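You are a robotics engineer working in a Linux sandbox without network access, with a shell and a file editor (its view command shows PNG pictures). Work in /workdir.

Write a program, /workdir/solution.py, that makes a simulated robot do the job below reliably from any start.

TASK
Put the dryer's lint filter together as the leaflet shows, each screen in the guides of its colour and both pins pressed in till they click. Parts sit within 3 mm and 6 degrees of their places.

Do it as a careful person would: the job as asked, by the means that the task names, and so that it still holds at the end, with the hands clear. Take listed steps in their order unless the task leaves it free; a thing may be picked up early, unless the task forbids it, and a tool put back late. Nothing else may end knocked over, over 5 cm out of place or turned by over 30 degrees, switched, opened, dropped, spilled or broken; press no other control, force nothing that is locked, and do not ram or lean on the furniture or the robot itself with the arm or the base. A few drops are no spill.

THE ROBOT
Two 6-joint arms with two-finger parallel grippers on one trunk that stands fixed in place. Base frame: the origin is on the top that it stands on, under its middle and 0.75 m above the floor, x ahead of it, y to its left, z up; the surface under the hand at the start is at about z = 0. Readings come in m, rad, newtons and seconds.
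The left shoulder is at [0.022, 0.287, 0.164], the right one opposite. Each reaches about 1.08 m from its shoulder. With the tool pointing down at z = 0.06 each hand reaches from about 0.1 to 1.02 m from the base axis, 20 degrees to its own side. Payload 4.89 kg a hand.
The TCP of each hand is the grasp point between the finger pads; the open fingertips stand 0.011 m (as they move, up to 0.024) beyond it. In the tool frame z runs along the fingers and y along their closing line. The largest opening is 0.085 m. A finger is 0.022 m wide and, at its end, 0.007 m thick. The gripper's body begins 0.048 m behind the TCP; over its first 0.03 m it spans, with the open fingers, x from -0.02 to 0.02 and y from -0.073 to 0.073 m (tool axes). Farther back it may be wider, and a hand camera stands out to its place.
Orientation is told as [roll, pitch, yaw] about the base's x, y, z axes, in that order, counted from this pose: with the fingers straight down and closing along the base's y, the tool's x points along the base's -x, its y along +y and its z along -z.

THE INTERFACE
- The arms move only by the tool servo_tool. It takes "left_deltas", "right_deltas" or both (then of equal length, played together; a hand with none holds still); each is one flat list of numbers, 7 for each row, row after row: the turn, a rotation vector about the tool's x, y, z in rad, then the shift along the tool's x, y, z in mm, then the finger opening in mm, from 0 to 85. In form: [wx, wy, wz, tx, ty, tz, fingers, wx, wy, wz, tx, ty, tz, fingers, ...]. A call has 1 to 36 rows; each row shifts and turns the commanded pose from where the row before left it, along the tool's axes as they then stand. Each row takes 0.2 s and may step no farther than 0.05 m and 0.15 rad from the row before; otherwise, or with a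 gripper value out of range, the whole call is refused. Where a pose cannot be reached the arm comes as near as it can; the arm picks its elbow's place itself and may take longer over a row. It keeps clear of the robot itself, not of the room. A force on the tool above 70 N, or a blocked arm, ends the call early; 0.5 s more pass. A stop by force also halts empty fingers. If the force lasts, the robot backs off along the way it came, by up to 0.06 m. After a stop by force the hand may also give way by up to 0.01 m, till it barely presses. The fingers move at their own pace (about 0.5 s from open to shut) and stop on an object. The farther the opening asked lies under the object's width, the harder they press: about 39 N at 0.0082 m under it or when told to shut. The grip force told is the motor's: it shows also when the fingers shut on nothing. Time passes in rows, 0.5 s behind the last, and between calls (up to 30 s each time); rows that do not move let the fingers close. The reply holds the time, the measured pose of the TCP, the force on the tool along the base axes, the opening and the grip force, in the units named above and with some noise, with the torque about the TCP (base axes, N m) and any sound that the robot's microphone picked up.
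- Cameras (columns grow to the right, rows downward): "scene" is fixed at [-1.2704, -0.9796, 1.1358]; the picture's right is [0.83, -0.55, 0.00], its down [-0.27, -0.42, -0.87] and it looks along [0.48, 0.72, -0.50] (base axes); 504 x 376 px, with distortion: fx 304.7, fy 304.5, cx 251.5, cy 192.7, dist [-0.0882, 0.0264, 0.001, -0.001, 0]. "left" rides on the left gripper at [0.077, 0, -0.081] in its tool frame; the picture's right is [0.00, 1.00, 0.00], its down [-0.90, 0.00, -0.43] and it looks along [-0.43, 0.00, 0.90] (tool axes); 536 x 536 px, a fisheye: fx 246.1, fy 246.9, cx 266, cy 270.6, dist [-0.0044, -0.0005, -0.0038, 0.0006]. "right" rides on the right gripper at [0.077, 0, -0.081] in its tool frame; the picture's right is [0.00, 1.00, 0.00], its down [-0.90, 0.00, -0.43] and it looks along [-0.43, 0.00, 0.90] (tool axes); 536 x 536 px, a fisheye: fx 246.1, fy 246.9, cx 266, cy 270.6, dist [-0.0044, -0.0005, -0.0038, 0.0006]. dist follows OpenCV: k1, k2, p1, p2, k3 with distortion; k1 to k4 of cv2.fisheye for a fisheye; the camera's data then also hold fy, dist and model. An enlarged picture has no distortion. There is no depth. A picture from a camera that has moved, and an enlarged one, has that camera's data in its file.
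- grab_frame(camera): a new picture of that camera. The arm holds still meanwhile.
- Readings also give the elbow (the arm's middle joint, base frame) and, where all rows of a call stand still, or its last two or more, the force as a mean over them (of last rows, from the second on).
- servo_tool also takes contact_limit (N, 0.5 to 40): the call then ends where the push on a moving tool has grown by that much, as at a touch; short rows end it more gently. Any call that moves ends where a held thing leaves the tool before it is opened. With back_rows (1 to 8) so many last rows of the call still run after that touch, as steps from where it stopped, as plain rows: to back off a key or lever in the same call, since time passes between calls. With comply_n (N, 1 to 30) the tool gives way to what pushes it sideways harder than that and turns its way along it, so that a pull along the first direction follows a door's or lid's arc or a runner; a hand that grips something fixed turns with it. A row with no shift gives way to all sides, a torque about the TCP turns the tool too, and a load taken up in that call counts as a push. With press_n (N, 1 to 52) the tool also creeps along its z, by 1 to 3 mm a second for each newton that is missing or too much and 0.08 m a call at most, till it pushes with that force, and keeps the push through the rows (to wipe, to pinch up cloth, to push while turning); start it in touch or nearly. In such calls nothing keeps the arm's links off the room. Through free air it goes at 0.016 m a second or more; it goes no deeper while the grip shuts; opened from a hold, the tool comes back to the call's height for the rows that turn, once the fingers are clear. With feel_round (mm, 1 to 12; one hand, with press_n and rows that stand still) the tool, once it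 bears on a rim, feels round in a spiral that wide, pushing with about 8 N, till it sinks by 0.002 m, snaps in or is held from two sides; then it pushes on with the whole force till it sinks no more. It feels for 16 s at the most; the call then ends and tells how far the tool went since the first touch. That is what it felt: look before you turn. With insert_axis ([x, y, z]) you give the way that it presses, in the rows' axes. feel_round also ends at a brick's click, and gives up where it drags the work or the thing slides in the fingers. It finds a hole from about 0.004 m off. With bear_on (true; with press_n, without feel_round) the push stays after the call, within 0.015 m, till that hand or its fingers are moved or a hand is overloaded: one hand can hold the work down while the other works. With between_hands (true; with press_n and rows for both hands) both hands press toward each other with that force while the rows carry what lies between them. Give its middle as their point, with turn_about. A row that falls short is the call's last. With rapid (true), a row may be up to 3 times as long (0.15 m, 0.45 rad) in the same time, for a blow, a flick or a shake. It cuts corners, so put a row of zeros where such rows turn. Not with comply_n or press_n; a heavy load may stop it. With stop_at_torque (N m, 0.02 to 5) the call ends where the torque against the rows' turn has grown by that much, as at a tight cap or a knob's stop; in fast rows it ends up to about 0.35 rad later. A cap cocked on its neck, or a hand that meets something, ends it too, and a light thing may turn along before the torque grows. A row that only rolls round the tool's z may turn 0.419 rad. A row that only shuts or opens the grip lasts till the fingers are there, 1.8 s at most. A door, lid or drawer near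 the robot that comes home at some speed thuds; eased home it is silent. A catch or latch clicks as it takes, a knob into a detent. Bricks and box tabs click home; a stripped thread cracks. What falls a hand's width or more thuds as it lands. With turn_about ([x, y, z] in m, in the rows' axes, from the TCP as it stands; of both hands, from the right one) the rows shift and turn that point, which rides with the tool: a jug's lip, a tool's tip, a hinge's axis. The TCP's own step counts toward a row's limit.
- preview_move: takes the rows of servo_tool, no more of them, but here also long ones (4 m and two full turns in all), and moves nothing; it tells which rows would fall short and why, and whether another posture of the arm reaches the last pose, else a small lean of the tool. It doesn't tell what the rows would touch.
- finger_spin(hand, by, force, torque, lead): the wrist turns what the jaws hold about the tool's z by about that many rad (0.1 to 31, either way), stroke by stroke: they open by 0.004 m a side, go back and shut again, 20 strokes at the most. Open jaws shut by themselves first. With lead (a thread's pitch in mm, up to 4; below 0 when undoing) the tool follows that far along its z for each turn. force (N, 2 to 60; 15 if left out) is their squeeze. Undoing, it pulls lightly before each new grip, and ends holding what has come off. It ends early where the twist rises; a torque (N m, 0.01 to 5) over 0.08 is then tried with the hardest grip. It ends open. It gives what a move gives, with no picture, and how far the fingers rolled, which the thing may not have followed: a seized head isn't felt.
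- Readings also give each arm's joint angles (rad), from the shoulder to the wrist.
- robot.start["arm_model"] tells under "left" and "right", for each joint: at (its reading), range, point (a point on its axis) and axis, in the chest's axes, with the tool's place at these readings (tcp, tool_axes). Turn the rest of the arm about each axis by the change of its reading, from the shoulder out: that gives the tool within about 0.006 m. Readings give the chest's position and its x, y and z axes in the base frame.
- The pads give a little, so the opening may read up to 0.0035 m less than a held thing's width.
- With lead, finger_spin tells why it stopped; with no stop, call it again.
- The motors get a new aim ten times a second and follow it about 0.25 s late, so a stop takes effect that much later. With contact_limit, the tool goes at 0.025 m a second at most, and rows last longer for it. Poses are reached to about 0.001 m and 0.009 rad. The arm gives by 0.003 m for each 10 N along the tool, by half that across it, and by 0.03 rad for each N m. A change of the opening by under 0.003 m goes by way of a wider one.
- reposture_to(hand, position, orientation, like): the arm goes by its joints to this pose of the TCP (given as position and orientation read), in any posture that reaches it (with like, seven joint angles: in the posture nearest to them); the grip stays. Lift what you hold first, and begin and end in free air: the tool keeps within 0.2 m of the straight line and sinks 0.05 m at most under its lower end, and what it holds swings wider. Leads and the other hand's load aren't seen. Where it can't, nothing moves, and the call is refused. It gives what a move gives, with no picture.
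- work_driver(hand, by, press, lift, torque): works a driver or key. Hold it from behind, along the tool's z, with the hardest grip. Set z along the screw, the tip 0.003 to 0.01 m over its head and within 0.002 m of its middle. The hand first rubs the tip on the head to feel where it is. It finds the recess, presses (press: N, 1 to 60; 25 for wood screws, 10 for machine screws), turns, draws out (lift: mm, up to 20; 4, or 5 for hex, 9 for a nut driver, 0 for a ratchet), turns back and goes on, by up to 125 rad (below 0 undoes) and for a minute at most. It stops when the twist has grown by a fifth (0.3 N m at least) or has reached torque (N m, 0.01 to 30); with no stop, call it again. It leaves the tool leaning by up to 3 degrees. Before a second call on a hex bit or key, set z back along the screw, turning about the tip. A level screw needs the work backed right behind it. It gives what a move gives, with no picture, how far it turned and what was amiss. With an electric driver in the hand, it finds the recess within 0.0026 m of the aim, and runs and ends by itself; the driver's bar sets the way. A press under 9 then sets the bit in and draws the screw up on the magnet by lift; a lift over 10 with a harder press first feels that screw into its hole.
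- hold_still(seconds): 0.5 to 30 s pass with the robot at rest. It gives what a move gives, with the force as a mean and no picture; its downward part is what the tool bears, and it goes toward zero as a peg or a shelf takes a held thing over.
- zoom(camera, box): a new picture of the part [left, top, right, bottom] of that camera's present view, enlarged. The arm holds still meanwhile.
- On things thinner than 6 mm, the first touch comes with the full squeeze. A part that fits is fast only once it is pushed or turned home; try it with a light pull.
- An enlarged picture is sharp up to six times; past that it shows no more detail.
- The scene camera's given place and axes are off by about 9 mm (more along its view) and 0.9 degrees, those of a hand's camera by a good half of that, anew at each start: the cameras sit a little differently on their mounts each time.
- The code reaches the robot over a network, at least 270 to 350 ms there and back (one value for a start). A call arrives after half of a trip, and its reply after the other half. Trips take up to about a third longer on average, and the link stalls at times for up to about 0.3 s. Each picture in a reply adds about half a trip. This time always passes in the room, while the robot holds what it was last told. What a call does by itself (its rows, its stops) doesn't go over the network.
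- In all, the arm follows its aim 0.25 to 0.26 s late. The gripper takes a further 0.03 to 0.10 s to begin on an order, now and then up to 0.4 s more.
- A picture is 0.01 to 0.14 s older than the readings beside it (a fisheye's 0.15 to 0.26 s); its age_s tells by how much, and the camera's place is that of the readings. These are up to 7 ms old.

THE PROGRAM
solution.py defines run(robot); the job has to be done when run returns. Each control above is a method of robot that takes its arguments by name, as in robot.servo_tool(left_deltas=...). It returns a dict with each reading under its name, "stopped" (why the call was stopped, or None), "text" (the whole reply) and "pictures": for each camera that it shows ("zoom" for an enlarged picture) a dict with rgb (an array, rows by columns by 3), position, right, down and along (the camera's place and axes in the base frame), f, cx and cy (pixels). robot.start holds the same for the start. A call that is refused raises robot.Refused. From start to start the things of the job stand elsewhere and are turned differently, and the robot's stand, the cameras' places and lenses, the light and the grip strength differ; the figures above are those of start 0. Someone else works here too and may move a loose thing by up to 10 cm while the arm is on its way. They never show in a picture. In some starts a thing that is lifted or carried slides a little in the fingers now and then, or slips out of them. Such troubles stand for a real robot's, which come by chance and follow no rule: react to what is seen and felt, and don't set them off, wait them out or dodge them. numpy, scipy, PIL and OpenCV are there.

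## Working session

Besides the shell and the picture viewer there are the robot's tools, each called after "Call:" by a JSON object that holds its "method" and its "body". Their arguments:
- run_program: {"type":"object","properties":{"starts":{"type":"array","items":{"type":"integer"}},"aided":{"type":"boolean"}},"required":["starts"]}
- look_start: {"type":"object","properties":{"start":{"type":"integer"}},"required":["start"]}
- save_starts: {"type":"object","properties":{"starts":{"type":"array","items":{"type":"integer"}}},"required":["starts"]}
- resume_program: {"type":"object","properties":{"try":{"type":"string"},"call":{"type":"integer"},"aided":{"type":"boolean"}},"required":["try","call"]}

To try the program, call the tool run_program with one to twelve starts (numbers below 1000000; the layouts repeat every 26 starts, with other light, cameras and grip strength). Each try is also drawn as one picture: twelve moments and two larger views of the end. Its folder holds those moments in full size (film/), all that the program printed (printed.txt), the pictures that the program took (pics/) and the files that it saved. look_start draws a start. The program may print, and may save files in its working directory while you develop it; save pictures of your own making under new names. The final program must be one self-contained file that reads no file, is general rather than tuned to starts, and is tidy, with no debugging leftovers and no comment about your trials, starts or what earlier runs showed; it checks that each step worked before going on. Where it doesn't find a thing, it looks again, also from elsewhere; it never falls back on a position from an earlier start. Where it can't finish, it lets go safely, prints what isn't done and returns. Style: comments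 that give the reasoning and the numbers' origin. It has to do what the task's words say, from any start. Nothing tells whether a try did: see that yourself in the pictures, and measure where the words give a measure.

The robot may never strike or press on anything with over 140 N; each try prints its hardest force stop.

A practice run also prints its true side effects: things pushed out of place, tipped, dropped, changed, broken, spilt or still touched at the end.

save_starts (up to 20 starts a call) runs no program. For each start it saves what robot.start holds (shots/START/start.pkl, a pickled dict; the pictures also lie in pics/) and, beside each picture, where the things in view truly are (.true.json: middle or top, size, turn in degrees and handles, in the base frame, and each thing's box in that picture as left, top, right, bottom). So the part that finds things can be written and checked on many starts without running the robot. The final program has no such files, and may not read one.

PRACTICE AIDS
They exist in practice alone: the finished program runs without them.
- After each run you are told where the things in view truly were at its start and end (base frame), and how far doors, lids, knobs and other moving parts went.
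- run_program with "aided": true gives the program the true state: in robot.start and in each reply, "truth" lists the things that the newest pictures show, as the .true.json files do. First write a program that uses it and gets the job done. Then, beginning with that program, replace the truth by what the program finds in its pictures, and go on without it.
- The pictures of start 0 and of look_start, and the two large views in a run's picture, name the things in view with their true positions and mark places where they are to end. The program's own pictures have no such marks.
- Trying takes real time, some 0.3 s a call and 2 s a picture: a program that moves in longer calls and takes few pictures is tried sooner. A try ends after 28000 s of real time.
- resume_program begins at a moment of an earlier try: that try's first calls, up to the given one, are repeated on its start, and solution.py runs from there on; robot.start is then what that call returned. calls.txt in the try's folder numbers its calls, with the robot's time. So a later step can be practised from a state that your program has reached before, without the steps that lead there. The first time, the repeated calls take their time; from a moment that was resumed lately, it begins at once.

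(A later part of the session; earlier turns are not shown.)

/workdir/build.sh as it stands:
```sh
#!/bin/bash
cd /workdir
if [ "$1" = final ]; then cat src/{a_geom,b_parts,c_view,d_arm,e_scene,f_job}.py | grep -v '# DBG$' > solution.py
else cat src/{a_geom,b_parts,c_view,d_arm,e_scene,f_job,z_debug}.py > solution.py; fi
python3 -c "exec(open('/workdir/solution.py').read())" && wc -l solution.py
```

```bash
cd /workdir && for s in 1071 1090 1116; do echo == $s; grep -h "PRINT\|seated\|pressed\|snap" runs/039_start$s/log.txt | cut -c1-170; done; cat runs/039_start1090/printed.txt | head -30
```

```text
== 1071
132.7 v18 c70 PRINT TEST: check cut short; looking again
136.4 v20 c75 seated foam block [0.50 0.69 0.56 -1.89 0.49 -0.53] 0.918
191.4 v26 c111 PRINT TEST: check cut short; looking again
195.0 v28 c116 seated foam block [0.03 -0.22 0.43 -6.36 12 12] 1
254.5 v34 c162 PRINT TEST: check cut short; looking again
257.8 v36 c167 seated orange screen [-0.17 0.18 -1.02 -5.68 -9.31 -6.39] 0.5
270.0 v36 c172 pressed -1.08 [-0.80 -1.50 6.00]
305.6 v38 c206 PRINT the hand didn't arrive (stopped in row 7 (right hand): the held thing left the tool; the commanded pose is now the measured one); looking again
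422.2 v50 c278 PRINT TEST: check cut short; looking again
428.4 v52 c283 seated green screen [0.31 -0.34 -0.54 -4.61 1.92 3.82] 0.569
509.5 v62 c343 PRINT TEST: check cut short; looking again
512.9 v64 c348 seated purple screen [-0.57 -0.16 0.19 -9.02 4.44 -3.85] 0.917
568.2 v70 c386 PRINT TEST: check cut short; looking again
571.7 v72 c391 seated seal frame [0.66 0.18 0.25 7.28 5.55 -2.74] 0.962
627.0 v77 c428 PRINT TEST: check cut short; looking again
632.5 v78 c432 seated cover [0.02 -0.32 -0.17 -11 -19 5.99] 0.876
828.5 v92 c551   reply heard: snap <150.9 -66.2 76.9|179.9 0.9 -130.9> [-1.30 -0.60 21] [-0.06 0.03 0.03]
836.2 v92 c555 PRINT TEST: check cut short; looking again
842.0 v94 c560 seated pin [0.77 0.02 0.69 0.00 1.89 -0.63] 0.926
948.0 v102 c664   reply heard: snap <290.5 95.2 77.9|180.0 0.5 -131.0> [-1.30 -3.00 22] [-0.11 0.09 0.01]
955.4 v102 c668 PRINT TEST: check cut short; looking again
961.3 v104 c673 seated pin [-0.45 0.30 0.83 -2.12 -0.23 -0.21] 0.923
964.7 v104 c674 PRINT the filter is together
== 1090
137.1 v17 c86 PRINT TEST: check cut short; looking again
140.3 v19 c91 seated foam block [0.24 -0.62 0.31 3.87 -2.10 -3.35] 0.984
202.6 v25 c143 PRINT TEST: check cut short; looking again
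208.5 v27 c148 seated foam block [0.63 0.82 0.55 -3.28 3.49 6.32] 1
280.2 v33 c224 PRINT TEST: check cut short; looking again
283.7 v35 c229 seated orange screen [-1.21 -1.13 -3.23 -8.95 -10 6.94] 0.755
297.2 v35 c236 pressed -0.781 [-2.40 1.00 6.30]
370.7 v41 c299 PRINT TEST: check cut short; looking again
373.9 v43 c304 seated green screen [-0.83 -0.23 0.15 11 0.81 1.26] 0.466
385.6 v43 c309 pressed -1.08 [-1.00 -0.90 5.70]
443.9 v49 c359 PRINT TEST: check cut short; looking again
446.9 v51 c364 seated purple screen [0.69 0.04 -29 75 69 6.34] 0.742
459.5 v51 c369 pressed -0.781 [0.40 -0.60 5.80]
515.7 v57 c412 PRINT TEST: check cut short; looking again
519.0 v59 c417 seated seal frame [-0.43 0.64 0.34 -12 13 0.38] 0.671
571.6 v64 c454 PRINT TEST: check cut short; looking again
577.5 v65 c458 seated cover [-0.02 -0.20 0.47 -7.22 3.61 3.09] 0.894
641.7 v71 c499 PRINT TEST: check cut short; looking again
647.4 v73 c504 seated pin [-0.08 0.09 -7.99 5.44 -6.54 -0.42] 0.744
658.1 v73 c510   reply heard: snap / stopped in row 9 (right hand): the force on the tool changed by as much as was asked; the commanded pose now lies on the row's line, 
661.0 v73 c511 pressed -1.28 [-11 -0.70 35]
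724.9 v79 c565   reply heard: snap <347.2 -457.2 78.7|-179.4 0.4 130.0> [-0.70 -3.10 3.70] [-0.16 0.02 -0.02]
734.9 v79 c570 PRINT TEST: check cut short; looking again
740.5 v81 c575 seated pin [0.17 1.12 0.81 -3.23 -0.69 0.64] 0.926
743.6 v81 c576 PRINT the filter is together
== 1116
135.9 v18 c86 PRINT TEST: check cut short; looking again
139.1 v20 c91 seated foam block [-0.58 0.34 0.70 0.93 -2.58 -1.96] 1
196.4 v26 c143 PRINT TEST: check cut short; looking again
201.8 v28 c148 seated foam block [0.61 -0.52 0.59 -0.22 -1.06 -1.59] 1
262.4 v34 c218 PRINT TEST: check cut short; looking again
265.4 v36 c223 seated orange screen [0.39 0.18 -0.39 -7.25 -4.59 2.36] 0.875
337.7 v42 c289 PRINT TEST: check cut short; looking again
340.8 v44 c294 seated green screen [0.32 0.55 -0.42 7.72 6.42 -1.10] 0.681
396.7 v50 c346 PRINT TEST: check cut short; looking again
399.6 v52 c351 seated purple screen [-0.23 -0.46 -0.34 8.55 3.40 -0.77] 0.83
452.4 v58 c392 PRINT TEST: check cut short; looking again
455.8 v60 c397 seated seal frame [0.03 1.21 -0.21 -2.49 2.21 0.86] 0.936
504.5 v65 c434 PRINT TEST: check cut short; looking again
510.0 v66 c438 seated cover [-0.35 1.02 0.26 -2.45 -2.88 3.39] 0.891
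570.3 v72 c479 PRINT TEST: check cut short; looking again
575.4 v74 c484 seated pin [-0.26 -0.71 -7.72 5.38 -6.01 0.13] 0.692
585.4 v74 c490   reply heard: snap / stopped in row 9 (right hand): the force on the tool changed by as much as was asked; the commanded pose now lies on the row's line, 
588.2 v74 c491 pressed -0.881 [-9.50 -0.70 35]
649.5 v80 c545   reply heard: snap <345.5 -454.9 78.9|-179.7 0.7 131.0> [0.00 0.20 3.30] [0.03 -0.02 0.00]
658.7 v80 c550 PRINT TEST: check cut short; looking again
664.2 v82 c555 seated pin [-0.24 1.00 0.61 -3.39 -1.62 0.33] 0.923
667.1 v82 c556 PRINT the filter is together
TEST: check cut short; looking again
the filter is together
```

View /workdir/runs/039_start1090/film.png

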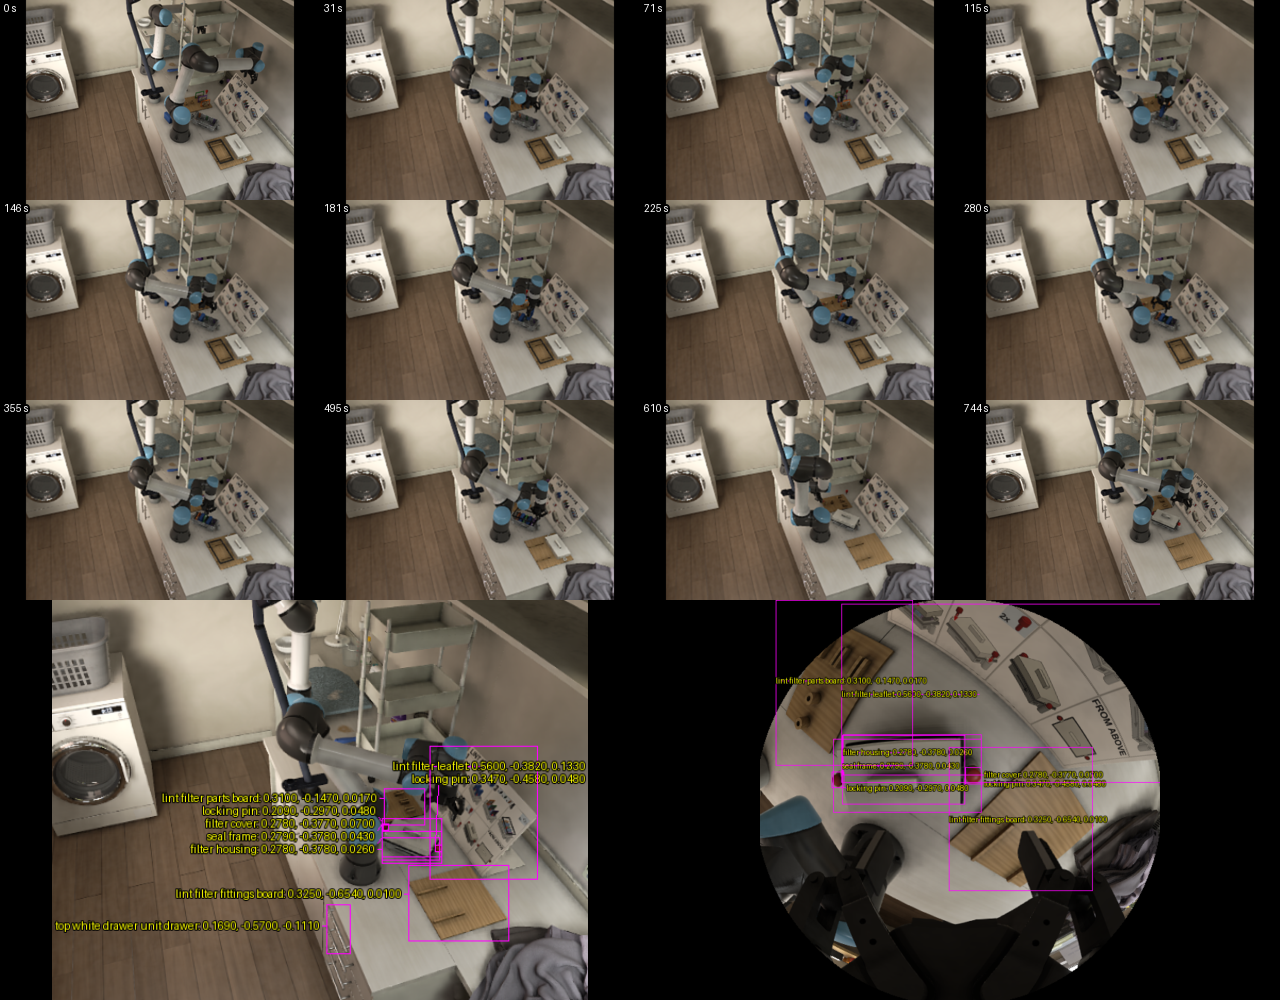

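```bash
cd /workdir && ./build.sh final && md5sum solution.py && cp solution.py sol_final2.py && diff sol_final.py solution.py; awk 'length>120' solution.py | wc -l; grep -n -i "dbg\|debug\|truth\|open(\|pickle\|TEST\|start [0-9]\|earlier run\|trial" solution.py; python3 -m pyflakes solution.py 2>/dev/null; sed -n 1,60p solution.py
```

```text
1895 solution.py
ac152b825f92d245d1c00e35542b43b6  solution.py
370c370,371
<         self.placed = False
---
>         # Whether it was let go at its place and waits for its check, and whether it has passed that.
>         self.unchecked = self.placed = False
1806,1807c1807,1810
<             clicked = re.search("heard.*(snap|click)", self.arm.heard)
<             home = (self.seated(part) and clicked) or self.press(part, 35)
---
>             home = self.seated(part) and re.search("heard.*(snap|click)", self.arm.heard)
>             # A pin clicks some 2 mm before its head lies on the cover, so one that stands proud is pushed on too.
>             if not home or part.frame[2, 3] > self.scene.seat(part)[2, 3] + 0.5 * MM:
>                 home = self.press(part, 35) or home
1815a1819
>         part.unchecked = False
1832c1836
<         if part.frame is None:
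---
>         if part.frame is None and not part.unchecked:
1836,1837c1840,1843
<             if self.entered(part):
<                 return self.secure(part)
---
>             part.unchecked = self.entered(part)
>         # A check that was cut short is made anew, so that no part that is in gets pulled at.
>         if part.unchecked:
>             return self.secure(part)
1847a1854
>         part.unchecked = True
1875c1882
<                 if setbacks % 3 == 0:
---
>                 if setbacks % 3 == 0 and not waiting[0].unchecked:
0
497:        """For each point, the shortest step that puts it on the colour in this picture."""
553:    # A coloured edge needs another colour behind it, so its line of sight is tested further on too.
554:    tested = eye + 2 * (points + across * 0.5 * MM - eye) if shape.colour else points
556:    free = ~shape.hides(tested, eye, -0.3 * shape.edges[:, 9].max() - 0.25 * MM)
796:    Under the black bar the rim has less than a third of the brightest side's light, and else over 0.4 of it.
"""Puts the dryer's lint filter together with the right hand, guided by that hand's camera.

The leaflet's order is: two foam blocks, three screens (each in the guides of its colour), the seal
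frame, the cover, and two pins that are pressed in till they click.

Things are found by fitting models of their edges to the pictures. Each part is measured from close
by, taken, checked in the fingers, felt down into its seat and looked at there before the next one is
fetched. A part that was moved, has slipped out or doesn't sit is looked for and fitted anew.
"""
import contextlib
import functools
import itertools
import re

import cv2
import numpy as np
from numpy.linalg import inv
from scipy import ndimage
from scipy.spatial.transform import Rotation

MM = 1e-3
EX, EY, EZ = np.eye(3)


# ---------------------------------------------------------------- poses (4 x 4, metres)

def pose(position=(0, 0, 0), rotation=np.eye(3)):
    out = np.eye(4)
    out[:3, :3], out[:3, 3] = rotation, position
    return out


def turn(vector):
    return Rotation.from_rotvec(np.array(vector, float)).as_matrix()


def turn_of(rotation):
    return Rotation.from_matrix(np.array(rotation[:3, :3])).as_rotvec()


def carry(frame, points):
    return points @ frame[:3, :3].T + frame[:3, 3]


def unit(vectors):
    return vectors / (np.linalg.norm(vectors, axis=-1, keepdims=True) + 1e-12)


def shifted(frame, step):
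    return pose(frame[:3, 3] + step, frame[:3, :3])


def at_height(frame, z):
    return shifted(frame, EZ * (z - frame[2, 3]))


def nudged(frame, step):
    """The frame shifted by step[:3] and turned about its own origin by step[3:] (outer axes)."""
    return pose(frame[:3, 3] + step[:3], turn(step[3:]) @ frame[:3, :3])
```

Call:
{"method": "run_program", "body": {"starts": [1076,1077,1078,1079,1080,1081,1082,1083,1084,1085,1086,1087]}}

```text
start 1076: the program ran to its end; ended at 742 s after 519 calls; force stops 0; side effects: none; picture: runs/040_start1076/film.png
truly, at the start (base frame, m): filter housing middle [0.264, 0.001, 0.026], turned 38.0 degrees; orange mesh screen middle [0.38, 0.179, 0.039], turned -88.0 degrees; green mesh screen middle [0.376, 0.289, 0.039], turned -88.0 degrees; purple mesh screen middle [0.378, 0.234, 0.039], turned -88.0 degrees; filter foam block middle [0.12, 0.155, 0.03], turned 82.0 degrees; filter foam block middle [0.148, 0.228, 0.03], turned 125.0 degrees; seal frame middle [0.261, -0.254, 0.023], turned -90.0 degrees; filter cover middle [0.391, -0.254, 0.032], turned -90.0 degrees; locking pin middle [0.436, 0.031, 0.02], turned 102.0 degrees; locking pin middle [0.467, 0.258, 0.02], turned 51.0 degrees; lint filter leaflet middle [0.56, 0.018, 0.133], turned -90.0 degrees; lint filter parts board middle [0.323, 0.232, 0.017], turned -88.0 degrees; cream trolley middle [0.488, 0.525, 0.382], turned -90.0 degrees; lint filter fittings board middle [0.325, -0.254, 0.01], turned -90.0 degrees; trolley castor middle [0.307, 0.433, 0.028], turned to 0.0 degrees (shut 0.0, open 360.0); trolley wheel middle [0.302, 0.433, 0.015], turned to 0.0 degrees (shut 0.0, open 360.0)
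truly, at the end (base frame, m): filter housing middle [0.264, 0.003, 0.026], turned 39.0 degrees; orange mesh screen middle [0.217, -0.034, 0.038], turned -141.0 degrees; green mesh screen middle [0.263, 0.004, 0.038], turned -141.0 degrees; purple mesh screen middle [0.31, 0.041, 0.038], turned -141.0 degrees; filter foam block middle [0.241, -0.015, 0.037], turned 39.0 degrees; filter foam block middle [0.288, 0.023, 0.037], turned -141.0 degrees; seal frame middle [0.263, 0.002, 0.043], turned 39.0 degrees; filter cover middle [0.264, 0.004, 0.07], turned -141.0 degrees; locking pin middle [0.181, -0.064, 0.048], turned 37.0 degrees; locking pin middle [0.346, 0.069, 0.048], turned 5.0 degrees; lint filter leaflet middle [0.56, 0.018, 0.133], turned -90.0 degrees; lint filter parts board middle [0.323, 0.232, 0.017], turned -88.0 degrees; lint filter fittings board middle [0.325, -0.254, 0.01], turned -90.0 degrees; trolley castor middle [0.307, 0.433, 0.028], turned to 0.0 degrees (shut 0.0, open 360.0); trolley wheel middle [0.302, 0.433, 0.015], turned to 0.0 degrees (shut 0.0, open 360.0); top white drawer unit drawer middle [0.169, -0.17, -0.111], slid to 0.0 (shut 0.0, open 0.475)
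truly, parts that move: trolley castor turns from 0 (shut) to 360 (open) degrees: 0 at the start, 0 to 0 on the way, 0 at the end; trolley wheel turns from 0 (shut) to 360 (open) degrees: 0 at the start, 0 to 0 on the way, 0 at the end; top white drawer unit drawer slides from 0 (shut) to 475 (open) mm: 0 at the start, 0 to 0 on the way, 0 at the end; second white drawer unit drawer slides from 0 (shut) to 475 (open) mm: 0 at the start, 0 to 0 on the way, 0 at the end; trolley castor turns from 0 (shut) to 360 (open) degrees: 0 at the start, 0 to 0 on the way, 0 at the end; trolley wheel turns from 0 (shut) to 360 (open) degrees: 0 at the start, 0 to 0 on the way, 0 at the end; trolley castor turns from 0 (shut) to 360 (open) degrees: 0 at the start, 0 to 0 on the way, 0 at the end; trolley wheel turns from 0 (shut) to 360 (open) degrees: 0 at the start, 0 to 0 on the way, 0 at the end
the filter is together

start 1077: the program ran to its end; ended at 771 s after 500 calls; force stops 0; side effects: none; picture: runs/040_start1077/film.png
truly, at the start (base frame, m): filter housing middle [0.282, 0.011, 0.026], turned -92.0 degrees; orange mesh screen middle [0.373, 0.209, 0.039], turned -97.0 degrees; green mesh screen middle [0.387, 0.318, 0.039], turned -97.0 degrees; purple mesh screen middle [0.38, 0.263, 0.039], turned -97.0 degrees; filter foam block middle [0.383, 0.132, 0.03], turned -16.0 degrees; filter foam block middle [0.276, 0.243, 0.038], turned 34.0 degrees; seal frame middle [0.261, -0.254, 0.023], turned -90.0 degrees; filter cover middle [0.391, -0.254, 0.032], turned -90.0 degrees; locking pin middle [0.185, -0.009, 0.02], turned 164.0 degrees; locking pin middle [0.149, 0.285, 0.02], turned -108.0 degrees; lint filter leaflet middle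 [0.56, 0.018, 0.133], turned -90.0 degrees; lint filter parts board middle [0.325, 0.27, 0.017], turned -97.0 degrees; cream trolley middle [0.488, 0.525, 0.382], turned -90.0 degrees; lint filter fittings board middle [0.325, -0.254, 0.01], turned -90.0 degrees; trolley castor middle [0.307, 0.433, 0.028], turned to 0.0 degrees (shut 0.0, open 360.0); trolley wheel middle [0.302, 0.433, 0.015], turned to 0.0 degrees (shut 0.0, open 360.0)
truly, at the end (base frame, m): filter housing middle [0.283, 0.008, 0.026], turned -92.0 degrees; orange mesh screen middle [0.285, 0.068, 0.038], turned -92.0 degrees; green mesh screen middle [0.283, 0.008, 0.038], turned 88.0 degrees; purple mesh screen middle [0.281, -0.053, 0.038], turned 88.0 degrees; filter foam block middle [0.284, 0.037, 0.037], turned 88.0 degrees; filter foam block middle [0.283, -0.023, 0.037], turned -92.0 degrees; seal frame middle [0.284, 0.007, 0.043], turned 88.0 degrees; filter cover middle [0.283, 0.007, 0.07], turned -92.0 degrees; locking pin middle [0.286, 0.114, 0.048], turned -108.0 degrees; locking pin middle [0.279, -0.098, 0.048], turned -13.0 degrees; lint filter fittings board middle [0.325, -0.254, 0.01], turned -90.0 degrees; lint filter leaflet middle [0.56, 0.018, 0.133], turned -90.0 degrees; top white drawer unit drawer middle [0.169, -0.17, -0.111], slid to 0.0 (shut 0.0, open 0.475); lint filter parts board middle [0.325, 0.269, 0.017], turned -97.0 degrees
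truly, parts that move: trolley castor turns from 0 (shut) to 360 (open) degrees: 0 at the start, 0 to 0 on the way, 0 at the end; trolley wheel turns from 0 (shut) to 360 (open) degrees: 0 at the start, 0 to 0 on the way, 0 at the end; top white drawer unit drawer slides from 0 (shut) to 475 (open) mm: 0 at the start, 0 to 0 on the way, 0 at the end; second white drawer unit drawer slides from 0 (shut) to 475 (open) mm: 0 at the start, 0 to 0 on the way, 0 at the end; trolley castor turns from 0 (shut) to 360 (open) degrees: 0 at the start, 0 to 0 on the way, 0 at the end; trolley wheel turns from 0 (shut) to 360 (open) degrees: 0 at the start, 0 to 0 on the way, 0 at the end; trolley castor turns from 0 (shut) to 360 (open) degrees: 0 at the start, 0 to 0 on the way, 0 at the end; trolley wheel turns from 0 (shut) to 360 (open) degrees: 0 at the start, 0 to 0 on the way, 0 at the end
the filter is together

start 1078: the program ran to its end; ended at 848 s after 563 calls; force stops 0; side effects: none; picture: runs/040_start1078/film.png
truly, at the start (base frame, m): filter housing middle [0.31, -0.029, 0.026], turned -172.0 degrees; orange mesh screen middle [0.368, 0.155, 0.039], turned -87.0 degrees; green mesh screen middle [0.362, 0.265, 0.039], turned -87.0 degrees; purple mesh screen middle [0.365, 0.21, 0.039], turned -87.0 degrees; filter foam block middle [0.264, 0.298, 0.037], turned 42.0 degrees; filter foam block middle [0.088, 0.158, 0.03], turned -49.0 degrees; seal frame middle [0.252, -0.326, 0.023], turned -87.0 degrees; filter cover middle [0.382, -0.32, 0.032], turned -87.0 degrees; locking pin middle [0.14, -0.097, 0.02], turned 175.0 degrees; locking pin middle [0.143, -0.017, 0.02], turned 155.0 degrees; small spray bottle trigger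 middle [0.57, 0.769, 0.18], turned to -0.0 degrees (shut 0.0, open 20.0); small spray bottle middle [0.58, 0.74, 0.112], turned -70.0 degrees; cream trolley middle [0.488, 0.475, 0.382], turned -90.0 degrees; lint roller middle [0.34, 0.67, 0.026], turned -6.0 degrees; iron plug middle [0.738, 0.84, 0.18], turned -90.0 degrees; pen pot middle [0.67, 0.66, 0.049], turned -90.0 degrees
truly, at the end (base frame, m): filter housing middle [0.311, -0.03, 0.026], turned -172.0 degrees; orange mesh screen middle [0.37, -0.022, 0.038], turned 8.0 degrees; purple mesh screen middle [0.252, -0.039, 0.038], turned -172.0 degrees; filter foam block middle [0.28, -0.035, 0.037], turned -172.0 degrees; seal frame middle [0.31, -0.03, 0.043], turned 8.0 degrees; filter cover middle [0.31, -0.031, 0.07], turned 8.0 degrees; locking pin middle [0.206, -0.046, 0.048], turned -92.0 degrees; locking pin middle [0.416, -0.015, 0.048], turned 74.0 degrees; lint filter parts board middle [0.31, 0.207, 0.017], turned -87.0 degrees; lint filter leaflet middle [0.56, -0.032, 0.133], turned -90.0 degrees; lint filter fittings board middle [0.316, -0.323, 0.01], turned -87.0 degrees; top white drawer unit drawer middle [0.169, -0.22, -0.111], slid to 0.0 (shut 0.0, open 0.475)
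truly, parts that move: small spray bottle trigger turns from 0 (shut) to 20 (open) degrees: -0 at the start, -0 to -0 on the way, -0 at the end; top white drawer unit drawer slides from 0 (shut) to 475 (open) mm: 0 at the start, 0 to 0 on the way, 0 at the end; trolley castor turns from 0 (shut) to 360 (open) degrees: 0 at the start, 0 to 0 on the way, 0 at the end; trolley wheel turns from 0 (shut) to 360 (open) degrees: 0 at the start, 0 to 0 on the way, 0 at the end; right white cupboard door turns from 0 (shut) to 108 (open) degrees: 0 at the start, 0 to 0 on the way, 0 at the end; second white drawer unit drawer slides from 0 (shut) to 475 (open) mm: 0 at the start, 0 to 0 on the way, 0 at the end; trolley castor turns from 0 (shut) to 360 (open) degrees: 0 at the start, 0 to 0 on the way, 0 at the end; trolley wheel turns from 0 (shut) to 360 (open) degrees: 0 at the start, 0 to 0 on the way, 0 at the end
the seal frame slipped out of the fingers; looking again
no way to take the seal frame; looking again
the hand didn't arrive (stopped in row 8 (right hand): the held thing left the tool; the commanded pose is now the measured one); looking again
the filter is together

start 1079: the program ran to its end; ended at 1065 s after 996 calls; force stops 0; side effects: none; picture: runs/040_start1079/film.png
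truly, at the start (base frame, m): filter housing middle [0.289, 0.008, 0.026], turned -95.0 degrees; orange mesh screen middle [0.383, 0.194, 0.039], turned -87.0 degrees; green mesh screen middle [0.378, 0.304, 0.039], turned -87.0 degrees; purple mesh screen middle [0.381, 0.249, 0.039], turned -87.0 degrees; filter foam block middle [0.452, 0.347, 0.03], turned -7.0 degrees; filter foam block middle [0.145, 0.212, 0.03], turned -162.0 degrees; seal frame middle [0.261, -0.254, 0.023], turned -90.0 degrees; filter cover middle [0.391, -0.254, 0.032], turned -90.0 degrees; locking pin middle [0.27, 0.291, 0.028], turned -29.0 degrees; locking pin middle [0.169, -0.035, 0.02], turned 5.0 degrees; lint filter leaflet middle [0.56, 0.018, 0.133], turned -90.0 degrees; cream trolley middle [0.488, 0.525, 0.382], turned -90.0 degrees; lint filter parts board middle [0.326, 0.247, 0.017], turned -87.0 degrees; trolley castor middle [0.307, 0.433, 0.028], turned to 0.0 degrees (shut 0.0, open 360.0); toy panda middle [0.69, 0.285, 0.05], turned -90.0 degrees; trolley wheel middle [0.302, 0.433, 0.015], turned to 0.0 degrees (shut 0.0, open 360.0)
truly, at the end (base frame, m): filter housing middle [0.288, 0.008, 0.026], turned -94.0 degrees; orange mesh screen middle [0.292, 0.069, 0.038], turned -94.0 degrees; green mesh screen middle [0.288, 0.009, 0.038], turned -94.0 degrees; purple mesh screen middle [0.284, -0.051, 0.038], turned -94.0 degrees; filter foam block middle [0.285, -0.022, 0.037], turned -94.0 degrees; filter foam block middle [0.29, 0.037, 0.037], turned -94.0 degrees; seal frame middle [0.288, 0.008, 0.043], turned 86.0 degrees; filter cover middle [0.288, 0.009, 0.07], turned 86.0 degrees; locking pin middle [0.28, -0.097, 0.048], turned -35.0 degrees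; locking pin middle [0.296, 0.114, 0.048], turned -179.0 degrees; lint filter parts board middle [0.326, 0.247, 0.017], turned -87.0 degrees; lint filter leaflet middle [0.56, 0.018, 0.133], turned -90.0 degrees; trolley castor middle [0.307, 0.433, 0.028], turned to 0.0 degrees (shut 0.0, open 360.0); trolley wheel middle [0.302, 0.433, 0.015], turned to 0.0 degrees (shut 0.0, open 360.0); lint filter fittings board middle [0.325, -0.254, 0.01], turned -90.0 degrees; top white drawer unit drawer middle [0.169, -0.17, -0.111], slid to 0.0 (shut 0.0, open 0.475)
truly, parts that move: trolley castor turns from 0 (shut) to 360 (open) degrees: 0 at the start, 0 to 0 on the way, 0 at the end; trolley wheel turns from 0 (shut) to 360 (open) degrees: 0 at the start, 0 to 0 on the way, 0 at the end; top white drawer unit drawer slides from 0 (shut) to 475 (open) mm: 0 at the start, 0 to 0 on the way, 0 at the end; trolley castor turns from 0 (shut) to 360 (open) degrees: 0 at the start, 0 to 0 on the way, 0 at the end; trolley wheel turns from 0 (shut) to 360 (open) degrees: 0 at the start, 0 to 0 on the way, 0 at the end; trolley castor turns from 0 (shut) to 360 (open) degrees: 0 at the start, 0 to 0 on the way, 0 at the end; trolley wheel turns from 0 (shut) to 360 (open) degrees: 0 at the start, 0 to 0 on the way, 0 at the end; second white drawer unit drawer slides from 0 (shut) to 475 (open) mm: 0 at the start, 0 to 0 on the way, 0 at the end
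the fingers missed the pin; looking again
the pin isn't where it was; looking again
the fingers missed the pin; looking again
something is in the way at the pin; looking again
the pin was laid down for a better grasp; looking again
the filter is together

start 1080: the program ran to its end; ended at 760 s after 586 calls; force stops 0; side effects: none; picture: runs/040_start1080/film.png
truly, at the start (base frame, m): filter housing middle [0.279, 0.024, 0.026], turned 136.0 degrees; orange mesh screen middle [0.365, 0.198, 0.039], turned -90.0 degrees; green mesh screen middle [0.365, 0.308, 0.039], turned -90.0 degrees; purple mesh screen middle [0.365, 0.253, 0.039], turned -90.0 degrees; filter foam block middle [0.08, 0.184, 0.03], turned -175.0 degrees; filter foam block middle [0.25, 0.197, 0.038], turned -90.0 degrees; seal frame middle [0.251, -0.27, 0.023], turned -92.0 degrees; filter cover middle [0.38, -0.275, 0.032], turned -92.0 degrees; locking pin middle [0.248, 0.286, 0.028], turned -10.0 degrees; locking pin middle [0.407, 0.343, 0.02], turned 30.0 degrees; lint filter leaflet middle [0.56, 0.018, 0.133], turned -90.0 degrees; lint filter parts board middle [0.31, 0.253, 0.017], turned -90.0 degrees; trolley castor middle [0.307, 0.433, 0.028], turned to 0.0 degrees (shut 0.0, open 360.0); cream trolley middle [0.488, 0.525, 0.382], turned -90.0 degrees; trolley wheel middle [0.302, 0.433, 0.015], turned to 0.0 degrees (shut 0.0, open 360.0)
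truly, at the end (base frame, m): filter housing middle [0.279, 0.026, 0.026], turned 136.0 degrees; orange mesh screen middle [0.322, -0.016, 0.038], turned -44.0 degrees; green mesh screen middle [0.279, 0.026, 0.038], turned -44.0 degrees; purple mesh screen middle [0.236, 0.068, 0.038], turned -44.0 degrees; filter foam block middle [0.256, 0.047, 0.037], turned 136.0 degrees; filter foam block middle [0.299, 0.005, 0.037], turned -44.0 degrees; seal frame middle [0.279, 0.024, 0.043], turned -44.0 degrees; filter cover middle [0.279, 0.025, 0.07], turned 135.0 degrees; locking pin middle [0.355, -0.048, 0.048], turned -125.0 degrees; locking pin middle [0.203, 0.1, 0.049], turned -114.0 degrees; lint filter parts board middle [0.31, 0.253, 0.017], turned -90.0 degrees; lint filter leaflet middle [0.56, 0.018, 0.133], turned -90.0 degrees; trolley castor middle [0.307, 0.433, 0.028], turned to 0.0 degrees (shut 0.0, open 360.0); trolley wheel middle [0.302, 0.433, 0.015], turned to 0.0 degrees (shut 0.0, open 360.0); top white drawer unit drawer middle [0.169, -0.17, -0.111], slid to 0.0 (shut 0.0, open 0.475); lint filter fittings board middle [0.314, -0.272, 0.01], turned -92.0 degrees
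truly, parts that move: trolley castor turns from 0 (shut) to 360 (open) degrees: 0 at the start, 0 to 0 on the way, 0 at the end; trolley wheel turns from 0 (shut) to 360 (open) degrees: 0 at the start, 0 to 0 on the way, 0 at the end; top white drawer unit drawer slides from 0 (shut) to 475 (open) mm: 0 at the start, 0 to 0 on the way, 0 at the end; trolley castor turns from 0 (shut) to 360 (open) degrees: 0 at the start, 0 to 0 on the way, 0 at the end; trolley wheel turns from 0 (shut) to 360 (open) degrees: 0 at the start, 0 to 0 on the way, 0 at the end; trolley castor turns from 0 (shut) to 360 (open) degrees: 0 at the start, 0 to 0 on the way, 0 at the end; trolley wheel turns from 0 (shut) to 360 (open) degrees: 0 at the start, 0 to 0 on the way, 0 at the end; second white drawer unit drawer slides from 0 (shut) to 475 (open) mm: 0 at the start, 0 to 0 on the way, 0 at the end
the filter is together

start 1081: the program ran to its end; ended at 857 s after 794 calls; force stops 0; side effects: none; picture: runs/040_start1081/film.png
truly, at the start (base frame, m): filter housing middle [0.271, 0.005, 0.026], turned -97.0 degrees; orange mesh screen middle [0.388, 0.186, 0.039], turned -91.0 degrees; green mesh screen middle [0.39, 0.296, 0.039], turned -91.0 degrees; purple mesh screen middle [0.389, 0.241, 0.039], turned -91.0 degrees; filter foam block middle [0.257, 0.373, 0.012], turned -110.0 degrees; filter foam block middle [0.232, 0.188, 0.038], turned 129.0 degrees; seal frame middle [0.25, -0.27, 0.023], turned -92.0 degrees; filter cover middle [0.449, -0.314, 0.031], turned 6.0 degrees; locking pin middle [0.149, 0.26, 0.02], turned 160.0 degrees; locking pin middle [0.41, 0.334, 0.02], turned 10.0 degrees; lint filter leaflet middle [0.56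, 0.018, 0.133], turned -90.0 degrees; cream trolley middle [0.488, 0.525, 0.382], turned -90.0 degrees; trolley castor middle [0.307, 0.433, 0.028], turned to 0.0 degrees (shut 0.0, open 360.0); lint filter parts board middle [0.334, 0.242, 0.017], turned -91.0 degrees; trolley wheel middle [0.302, 0.433, 0.015], turned to 0.0 degrees (shut 0.0, open 360.0); toy panda middle [0.69, 0.285, 0.05], turned -90.0 degrees
truly, at the end (base frame, m): filter housing middle [0.271, 0.002, 0.026], turned -98.0 degrees; orange mesh screen middle [0.28, 0.061, 0.038], turned -98.0 degrees; green mesh screen middle [0.27, 0.002, 0.038], turned -98.0 degrees; purple mesh screen middle [0.262, -0.057, 0.038], turned -98.0 degrees; filter foam block middle [0.266, -0.028, 0.037], turned -98.0 degrees; filter foam block middle [0.275, 0.031, 0.037], turned -98.0 degrees; seal frame middle [0.271, 0.002, 0.043], turned 82.0 degrees; filter cover middle [0.27, 0.003, 0.07], turned 82.0 degrees; locking pin middle [0.285, 0.107, 0.048], turned -113.0 degrees; locking pin middle [0.256, -0.103, 0.048], turned -70.0 degrees; lint filter fittings board middle [0.314, -0.272, 0.01], turned -92.0 degrees; lint filter leaflet middle [0.56, 0.018, 0.133], turned -90.0 degrees; top white drawer unit drawer middle [0.169, -0.17, -0.111], slid to 0.0 (shut 0.0, open 0.475); lint filter parts board middle [0.334, 0.242, 0.017], turned -91.0 degrees
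truly, parts that move: trolley castor turns from 0 (shut) to 360 (open) degrees: 0 at the start, 0 to 0 on the way, 0 at the end; trolley wheel turns from 0 (shut) to 360 (open) degrees: 0 at the start, 0 to 0 on the way, 0 at the end; top white drawer unit drawer slides from 0 (shut) to 475 (open) mm: 0 at the start, 0 to 0 on the way, 0 at the end; second white drawer unit drawer slides from 0 (shut) to 475 (open) mm: 0 at the start, 0 to 0 on the way, 0 at the end; trolley wheel turns from 0 (shut) to 360 (open) degrees: 0 at the start, 0 to 0 on the way, 0 at the end; trolley wheel turns from 0 (shut) to 360 (open) degrees: 0 at the start, 0 to 0 on the way, 0 at the end; trolley castor turns from 0 (shut) to 360 (open) degrees: 0 at the start, 0 to 0 on the way, 0 at the end; trolley castor turns from 0 (shut) to 360 (open) degrees: 0 at the start, 0 to 0 on the way, 0 at the end
the pin was laid down for a better grasp; looking again
the filter is together

start 1082: the program ran to its end; ended at 773 s after 565 calls; force stops 0; side effects: none; picture: runs/040_start1082/film.png
truly, at the start (base frame, m): filter housing middle [0.289, 0.016, 0.026], turned -85.0 degrees; orange mesh screen middle [0.365, 0.198, 0.039], turned -90.0 degrees; green mesh screen middle [0.365, 0.308, 0.039], turned -90.0 degrees; purple mesh screen middle [0.365, 0.253, 0.039], turned -90.0 degrees; filter foam block middle [0.131, 0.074, 0.03], turned -19.0 degrees; filter foam block middle [0.178, -0.043, 0.03], turned -160.0 degrees; seal frame middle [0.247, -0.26, 0.023], turned -86.0 degrees; filter cover middle [0.377, -0.252, 0.032], turned -86.0 degrees; locking pin middle [0.423, 0.101, 0.02], turned -53.0 degrees; locking pin middle [0.378, 0.35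, 0.02], turned 104.0 degrees; lint filter leaflet middle [0.56, 0.018, 0.133], turned -90.0 degrees; lint filter parts board middle [0.31, 0.253, 0.017], turned -90.0 degrees; cream trolley middle [0.488, 0.525, 0.382], turned -90.0 degrees; trolley castor middle [0.307, 0.433, 0.028], turned to 0.0 degrees (shut 0.0, open 360.0); trolley wheel middle [0.302, 0.433, 0.015], turned to 0.0 degrees (shut 0.0, open 360.0); lint filter fittings board middle [0.311, -0.256, 0.01], turned -86.0 degrees
truly, at the end (base frame, m): filter housing middle [0.289, 0.018, 0.026], turned -85.0 degrees; orange mesh screen middle [0.285, 0.078, 0.038], turned -85.0 degrees; green mesh screen middle [0.29, 0.018, 0.038], turned 95.0 degrees; purple mesh screen middle [0.294, -0.042, 0.038], turned 95.0 degrees; filter foam block middle [0.291, -0.013, 0.037], turned 95.0 degrees; filter foam block middle [0.286, 0.047, 0.037], turned 95.0 degrees; seal frame middle [0.289, 0.018, 0.043], turned 95.0 degrees; filter cover middle [0.29, 0.019, 0.07], turned 95.0 degrees; locking pin middle [0.28, 0.124, 0.048], turned 52.0 degrees; locking pin middle [0.299, -0.088, 0.048], turned 133.0 degrees; lint filter fittings board middle [0.311, -0.256, 0.01], turned -86.0 degrees; lint filter leaflet middle [0.56, 0.018, 0.133], turned -90.0 degrees; top white drawer unit drawer middle [0.169, -0.17, -0.111], slid to 0.0 (shut 0.0, open 0.475); lint filter parts board middle [0.31, 0.257, 0.017], turned -89.0 degrees
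truly, parts that move: trolley castor turns from 0 (shut) to 360 (open) degrees: 0 at the start, 0 to 0 on the way, 0 at the end; trolley wheel turns from 0 (shut) to 360 (open) degrees: 0 at the start, 0 to 0 on the way, 0 at the end; top white drawer unit drawer slides from 0 (shut) to 475 (open) mm: 0 at the start, 0 to 0 on the way, 0 at the end; second white drawer unit drawer slides from 0 (shut) to 475 (open) mm: 0 at the start, 0 to 0 on the way, 0 at the end; third white drawer unit drawer slides from 0 (shut) to 475 (open) mm: 0 at the start, 0 to 0 on the way, 0 at the end; trolley castor turns from 0 (shut) to 360 (open) degrees: 0 at the start, 0 to 0 on the way, 0 at the end; trolley wheel turns from 0 (shut) to 360 (open) degrees: 0 at the start, 0 to 0 on the way, 0 at the end; trolley castor turns from 0 (shut) to 360 (open) degrees: 0 at the start, 0 to 0 on the way, 0 at the end
the filter is together

start 1083: the program ran to its end; ended at 720 s after 552 calls; force stops 0; side effects: none; picture: runs/040_start1083/film.png
truly, at the start (base frame, m): filter housing middle [0.289, 0.033, 0.026], turned -91.0 degrees; orange mesh screen middle [0.365, 0.198, 0.039], turned -90.0 degrees; green mesh screen middle [0.365, 0.308, 0.039], turned -90.0 degrees; purple mesh screen middle [0.365, 0.253, 0.039], turned -90.0 degrees; filter foam block middle [0.468, 0.303, 0.03], turned 35.0 degrees; filter foam block middle [0.145, 0.191, 0.012], turned 154.0 degrees; seal frame middle [0.248, -0.254, 0.023], turned -92.0 degrees; filter cover middle [0.378, -0.258, 0.032], turned -92.0 degrees; locking pin middle [0.298, 0.259, 0.028], turned 72.0 degrees; locking pin middle [0.152, 0.042, 0.02], turned -48.0 degrees; lint filter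 leaflet middle [0.561, 0.016, 0.133], turned -88.0 degrees; cream trolley middle [0.488, 0.525, 0.382], turned -90.0 degrees; lint filter parts board middle [0.31, 0.253, 0.017], turned -90.0 degrees; trolley castor middle [0.307, 0.433, 0.028], turned to 0.0 degrees (shut 0.0, open 360.0); trolley wheel middle [0.302, 0.433, 0.015], turned to 0.0 degrees (shut 0.0, open 360.0); lint filter fittings board middle [0.312, -0.256, 0.01], turned -92.0 degrees
truly, at the end (base frame, m): filter housing middle [0.289, 0.033, 0.026], turned -90.0 degrees; orange mesh screen middle [0.289, 0.092, 0.038], turned 90.0 degrees; green mesh screen middle [0.29, 0.033, 0.038], turned -90.0 degrees; purple mesh screen middle [0.289, -0.027, 0.038], turned 90.0 degrees; filter foam block middle [0.289, 0.002, 0.037], turned -90.0 degrees; filter foam block middle [0.289, 0.062, 0.037], turned 90.0 degrees; seal frame middle [0.289, 0.034, 0.043], turned -90.0 degrees; filter cover middle [0.289, 0.032, 0.07], turned -90.0 degrees; locking pin middle [0.289, -0.073, 0.048], turned -27.0 degrees; locking pin middle [0.289, 0.139, 0.048], turned 70.0 degrees; lint filter fittings board middle [0.312, -0.256, 0.01], turned -92.0 degrees; lint filter leaflet middle [0.561, 0.016, 0.133], turned -88.0 degrees; top white drawer unit drawer middle [0.169, -0.17, -0.111], slid to 0.0 (shut 0.0, open 0.475); lint filter parts board middle [0.31, 0.253, 0.017], turned -90.0 degrees
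truly, parts that move: trolley castor turns from 0 (shut) to 360 (open) degrees: 0 at the start, 0 to 0 on the way, 0 at the end; trolley wheel turns from 0 (shut) to 360 (open) degrees: 0 at the start, 0 to 0 on the way, 0 at the end; top white drawer unit drawer slides from 0 (shut) to 475 (open) mm: 0 at the start, 0 to 0 on the way, 0 at the end; right white cupboard door turns from 0 (shut) to 108 (open) degrees: 0 at the start, 0 to 0 on the way, 0 at the end; second white drawer unit drawer slides from 0 (shut) to 475 (open) mm: 0 at the start, 0 to 0 on the way, 0 at the end; trolley castor turns from 0 (shut) to 360 (open) degrees: 0 at the start, 0 to 0 on the way, 0 at the end; trolley wheel turns from 0 (shut) to 360 (open) degrees: 0 at the start, 0 to 0 on the way, 0 at the end; trolley castor turns from 0 (shut) to 360 (open) degrees: 0 at the start, 0 to 0 on the way, 0 at the end
the filter is together

start 1084: the program ran to its end; ended at 629 s after 437 calls; force stops 0; side effects: none; picture: runs/040_start1084/film.png
truly, at the start (base frame, m): filter housing middle [0.29, 0.018, 0.026], turned -90.0 degrees; orange mesh screen middle [0.365, 0.198, 0.039], turned -90.0 degrees; green mesh screen middle [0.365, 0.308, 0.039], turned -90.0 degrees; purple mesh screen middle [0.365, 0.253, 0.039], turned -90.0 degrees; filter foam block middle [0.187, -0.042, 0.03], turned 165.0 degrees; filter foam block middle [0.12, 0.135, 0.03], turned -29.0 degrees; seal frame middle [0.248, -0.249, 0.023], turned -88.0 degrees; filter cover middle [0.378, -0.245, 0.032], turned -88.0 degrees; locking pin middle [0.425, 0.093, 0.02], turned 83.0 degrees; locking pin middle [0.364, 0.161, 0.02], turned 180.0 degrees; lint filter leaflet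 middle [0.56, 0.018, 0.133], turned -90.0 degrees; lint filter parts board middle [0.31, 0.253, 0.017], turned -90.0 degrees; cream trolley middle [0.488, 0.525, 0.382], turned -90.0 degrees; lint filter fittings board middle [0.312, -0.247, 0.01], turned -88.0 degrees; trolley castor middle [0.307, 0.433, 0.028], turned to 0.0 degrees (shut 0.0, open 360.0); trolley wheel middle [0.302, 0.433, 0.015], turned to 0.0 degrees (shut 0.0, open 360.0)
truly, at the end (base frame, m): filter housing middle [0.29, 0.018, 0.026], turned -90.0 degrees; orange mesh screen middle [0.29, 0.078, 0.038], turned -90.0 degrees; green mesh screen middle [0.29, 0.019, 0.038], turned -90.0 degrees; purple mesh screen middle [0.289, -0.042, 0.038], turned -90.0 degrees; filter foam block middle [0.289, 0.049, 0.037], turned 90.0 degrees; filter foam block middle [0.29, -0.013, 0.037], turned 90.0 degrees; seal frame middle [0.29, 0.018, 0.043], turned 90.0 degrees; filter cover middle [0.289, 0.019, 0.07], turned 90.0 degrees; locking pin middle [0.29, 0.124, 0.048], turned 72.0 degrees; locking pin middle [0.289, -0.088, 0.048], turned -97.0 degrees; lint filter fittings board middle [0.312, -0.247, 0.01], turned -88.0 degrees; lint filter leaflet middle [0.56, 0.018, 0.133], turned -90.0 degrees; top white drawer unit drawer middle [0.169, -0.17, -0.111], slid to 0.0 (shut 0.0, open 0.475); lint filter parts board middle [0.31, 0.253, 0.017], turned -90.0 degrees
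truly, parts that move: trolley castor turns from 0 (shut) to 360 (open) degrees: 0 at the start, 0 to 0 on the way, 0 at the end; trolley wheel turns from 0 (shut) to 360 (open) degrees: 0 at the start, 0 to 0 on the way, 0 at the end; top white drawer unit drawer slides from 0 (shut) to 475 (open) mm: 0 at the start, 0 to 0 on the way, 0 at the end; second white drawer unit drawer slides from 0 (shut) to 475 (open) mm: 0 at the start, 0 to 0 on the way, 0 at the end; third white drawer unit drawer slides from 0 (shut) to 475 (open) mm: 0 at the start, 0 to 0 on the way, 0 at the end; trolley castor turns from 0 (shut) to 360 (open) degrees: 0 at the start, 0 to 0 on the way, 0 at the end; trolley wheel turns from 0 (shut) to 360 (open) degrees: 0 at the start, 0 to 0 on the way, 0 at the end; trolley castor turns from 0 (shut) to 360 (open) degrees: 0 at the start, 0 to 0 on the way, 0 at the end
the filter is together

start 1085: the program ran to its end; ended at 709 s after 475 calls; force stops 0; side effects: none; picture: runs/040_start1085/film.png
truly, at the start (base frame, m): filter housing middle [0.242, -0.019, 0.026], turned -166.0 degrees; orange mesh screen middle [0.327, 0.197, 0.039], turned -88.0 degrees; green mesh screen middle [0.323, 0.307, 0.039], turned -88.0 degrees; purple mesh screen middle [0.325, 0.252, 0.039], turned -88.0 degrees; filter foam block middle [0.208, 0.311, 0.038], turned -88.0 degrees; filter foam block middle [0.131, 0.123, 0.03], turned 9.0 degrees; seal frame middle [0.194, -0.251, 0.023], turned -90.0 degrees; filter cover middle [0.324, -0.25, 0.032], turned -90.0 degrees; locking pin middle [0.103, 0.211, 0.02], turned 154.0 degrees; lint filter leaflet middle [0.51, 0.015, 0.133], turned -89.0 degrees; cream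 trolley middle [0.361, 0.646, 0.382], turned -95.0 degrees; trolley castor middle [0.53, 0.544, 0.028], turned to -78.2 degrees (shut 0.0, open 360.0); trolley wheel middle [0.529, 0.549, 0.015], turned to 22.2 degrees (shut 0.0, open 360.0); yellow toy chick middle [0.616, 0.341, 0.025], turned -84.0 degrees; purple toy tulip middle [0.652, 0.349, 0.021], turned -96.0 degrees; toy panda middle [0.635, 0.272, 0.05], turned -119.0 degrees
truly, at the end (base frame, m): filter housing middle [0.241, -0.018, 0.026], turned -167.0 degrees; orange mesh screen middle [0.299, -0.004, 0.038], turned -166.0 degrees; green mesh screen middle [0.241, -0.019, 0.038], turned 13.0 degrees; purple mesh screen middle [0.182, -0.031, 0.038], turned -167.0 degrees; filter foam block middle [0.211, -0.025, 0.037], turned 13.0 degrees; filter foam block middle [0.269, -0.011, 0.037], turned 13.0 degrees; seal frame middle [0.241, -0.019, 0.043], turned 13.0 degrees; filter cover middle [0.241, -0.018, 0.07], turned 13.0 degrees; locking pin middle [0.344, 0.006, 0.048], turned 160.0 degrees; locking pin middle [0.138, -0.042, 0.048], turned -99.0 degrees; lint filter fittings board middle [0.258, -0.251, 0.01], turned -90.0 degrees; lint filter leaflet middle [0.51, 0.015, 0.133], turned -89.0 degrees; lint filter parts board middle [0.27, 0.25, 0.017], turned -88.0 degrees
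truly, parts that move: trolley castor turns from 0 (shut) to 360 (open) degrees: -78.2 at the start, -78.2 to 71.6 on the way, 71.6 at the end; trolley wheel turns from 0 (shut) to 360 (open) degrees: 22.2 at the start, 22.2 to 70.1 on the way, 70.1 at the end; trolley castor turns from 0 (shut) to 360 (open) degrees: 71.6 at the start, 71.6 to 71.6 on the way, 71.6 at the end; trolley castor turns from 0 (shut) to 360 (open) degrees: -78.2 at the start, -78.2 to -78.2 on the way, -78.2 at the end; trolley wheel turns from 0 (shut) to 360 (open) degrees: 70.1 at the start, 70.1 to 70.1 on the way, 70.1 at the end; trolley wheel turns from 0 (shut) to 360 (open) degrees: 22.2 at the start, 22.2 to 22.2 on the way, 22.2 at the end; third white drawer unit drawer slides from 0 (shut) to 475 (open) mm: 0 at the start, 0 to 0 on the way, 0 at the end
the filter is together

start 1086: the program ran to its end; ended at 682 s after 473 calls; force stops 0; side effects: none; picture: runs/040_start1086/film.png
truly, at the start (base frame, m): filter housing middle [0.312, -0.044, 0.026], turned -1.0 degrees; orange mesh screen middle [0.365, 0.198, 0.039], turned -90.0 degrees; green mesh screen middle [0.365, 0.308, 0.039], turned -90.0 degrees; purple mesh screen middle [0.365, 0.253, 0.039], turned -90.0 degrees; filter foam block middle [0.25, 0.317, 0.038], turned -90.0 degrees; filter foam block middle [0.472, 0.287, 0.03], turned 85.0 degrees; seal frame middle [0.261, -0.254, 0.023], turned -90.0 degrees; filter cover middle [0.391, -0.254, 0.032], turned -90.0 degrees; locking pin middle [0.384, 0.039, 0.02], turned -90.0 degrees; locking pin middle [0.228, 0.109, 0.02], turned 136.0 degrees; lint filter leaflet middle [0.56, 0.018, 0.133], turned -90.0 degrees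; lint filter parts board middle [0.31, 0.253, 0.017], turned -90.0 degrees; cream trolley middle [0.488, 0.525, 0.382], turned -90.0 degrees; trolley castor middle [0.307, 0.433, 0.028], turned to 0.0 degrees (shut 0.0, open 360.0); trolley wheel middle [0.302, 0.433, 0.015], turned to 0.0 degrees (shut 0.0, open 360.0)
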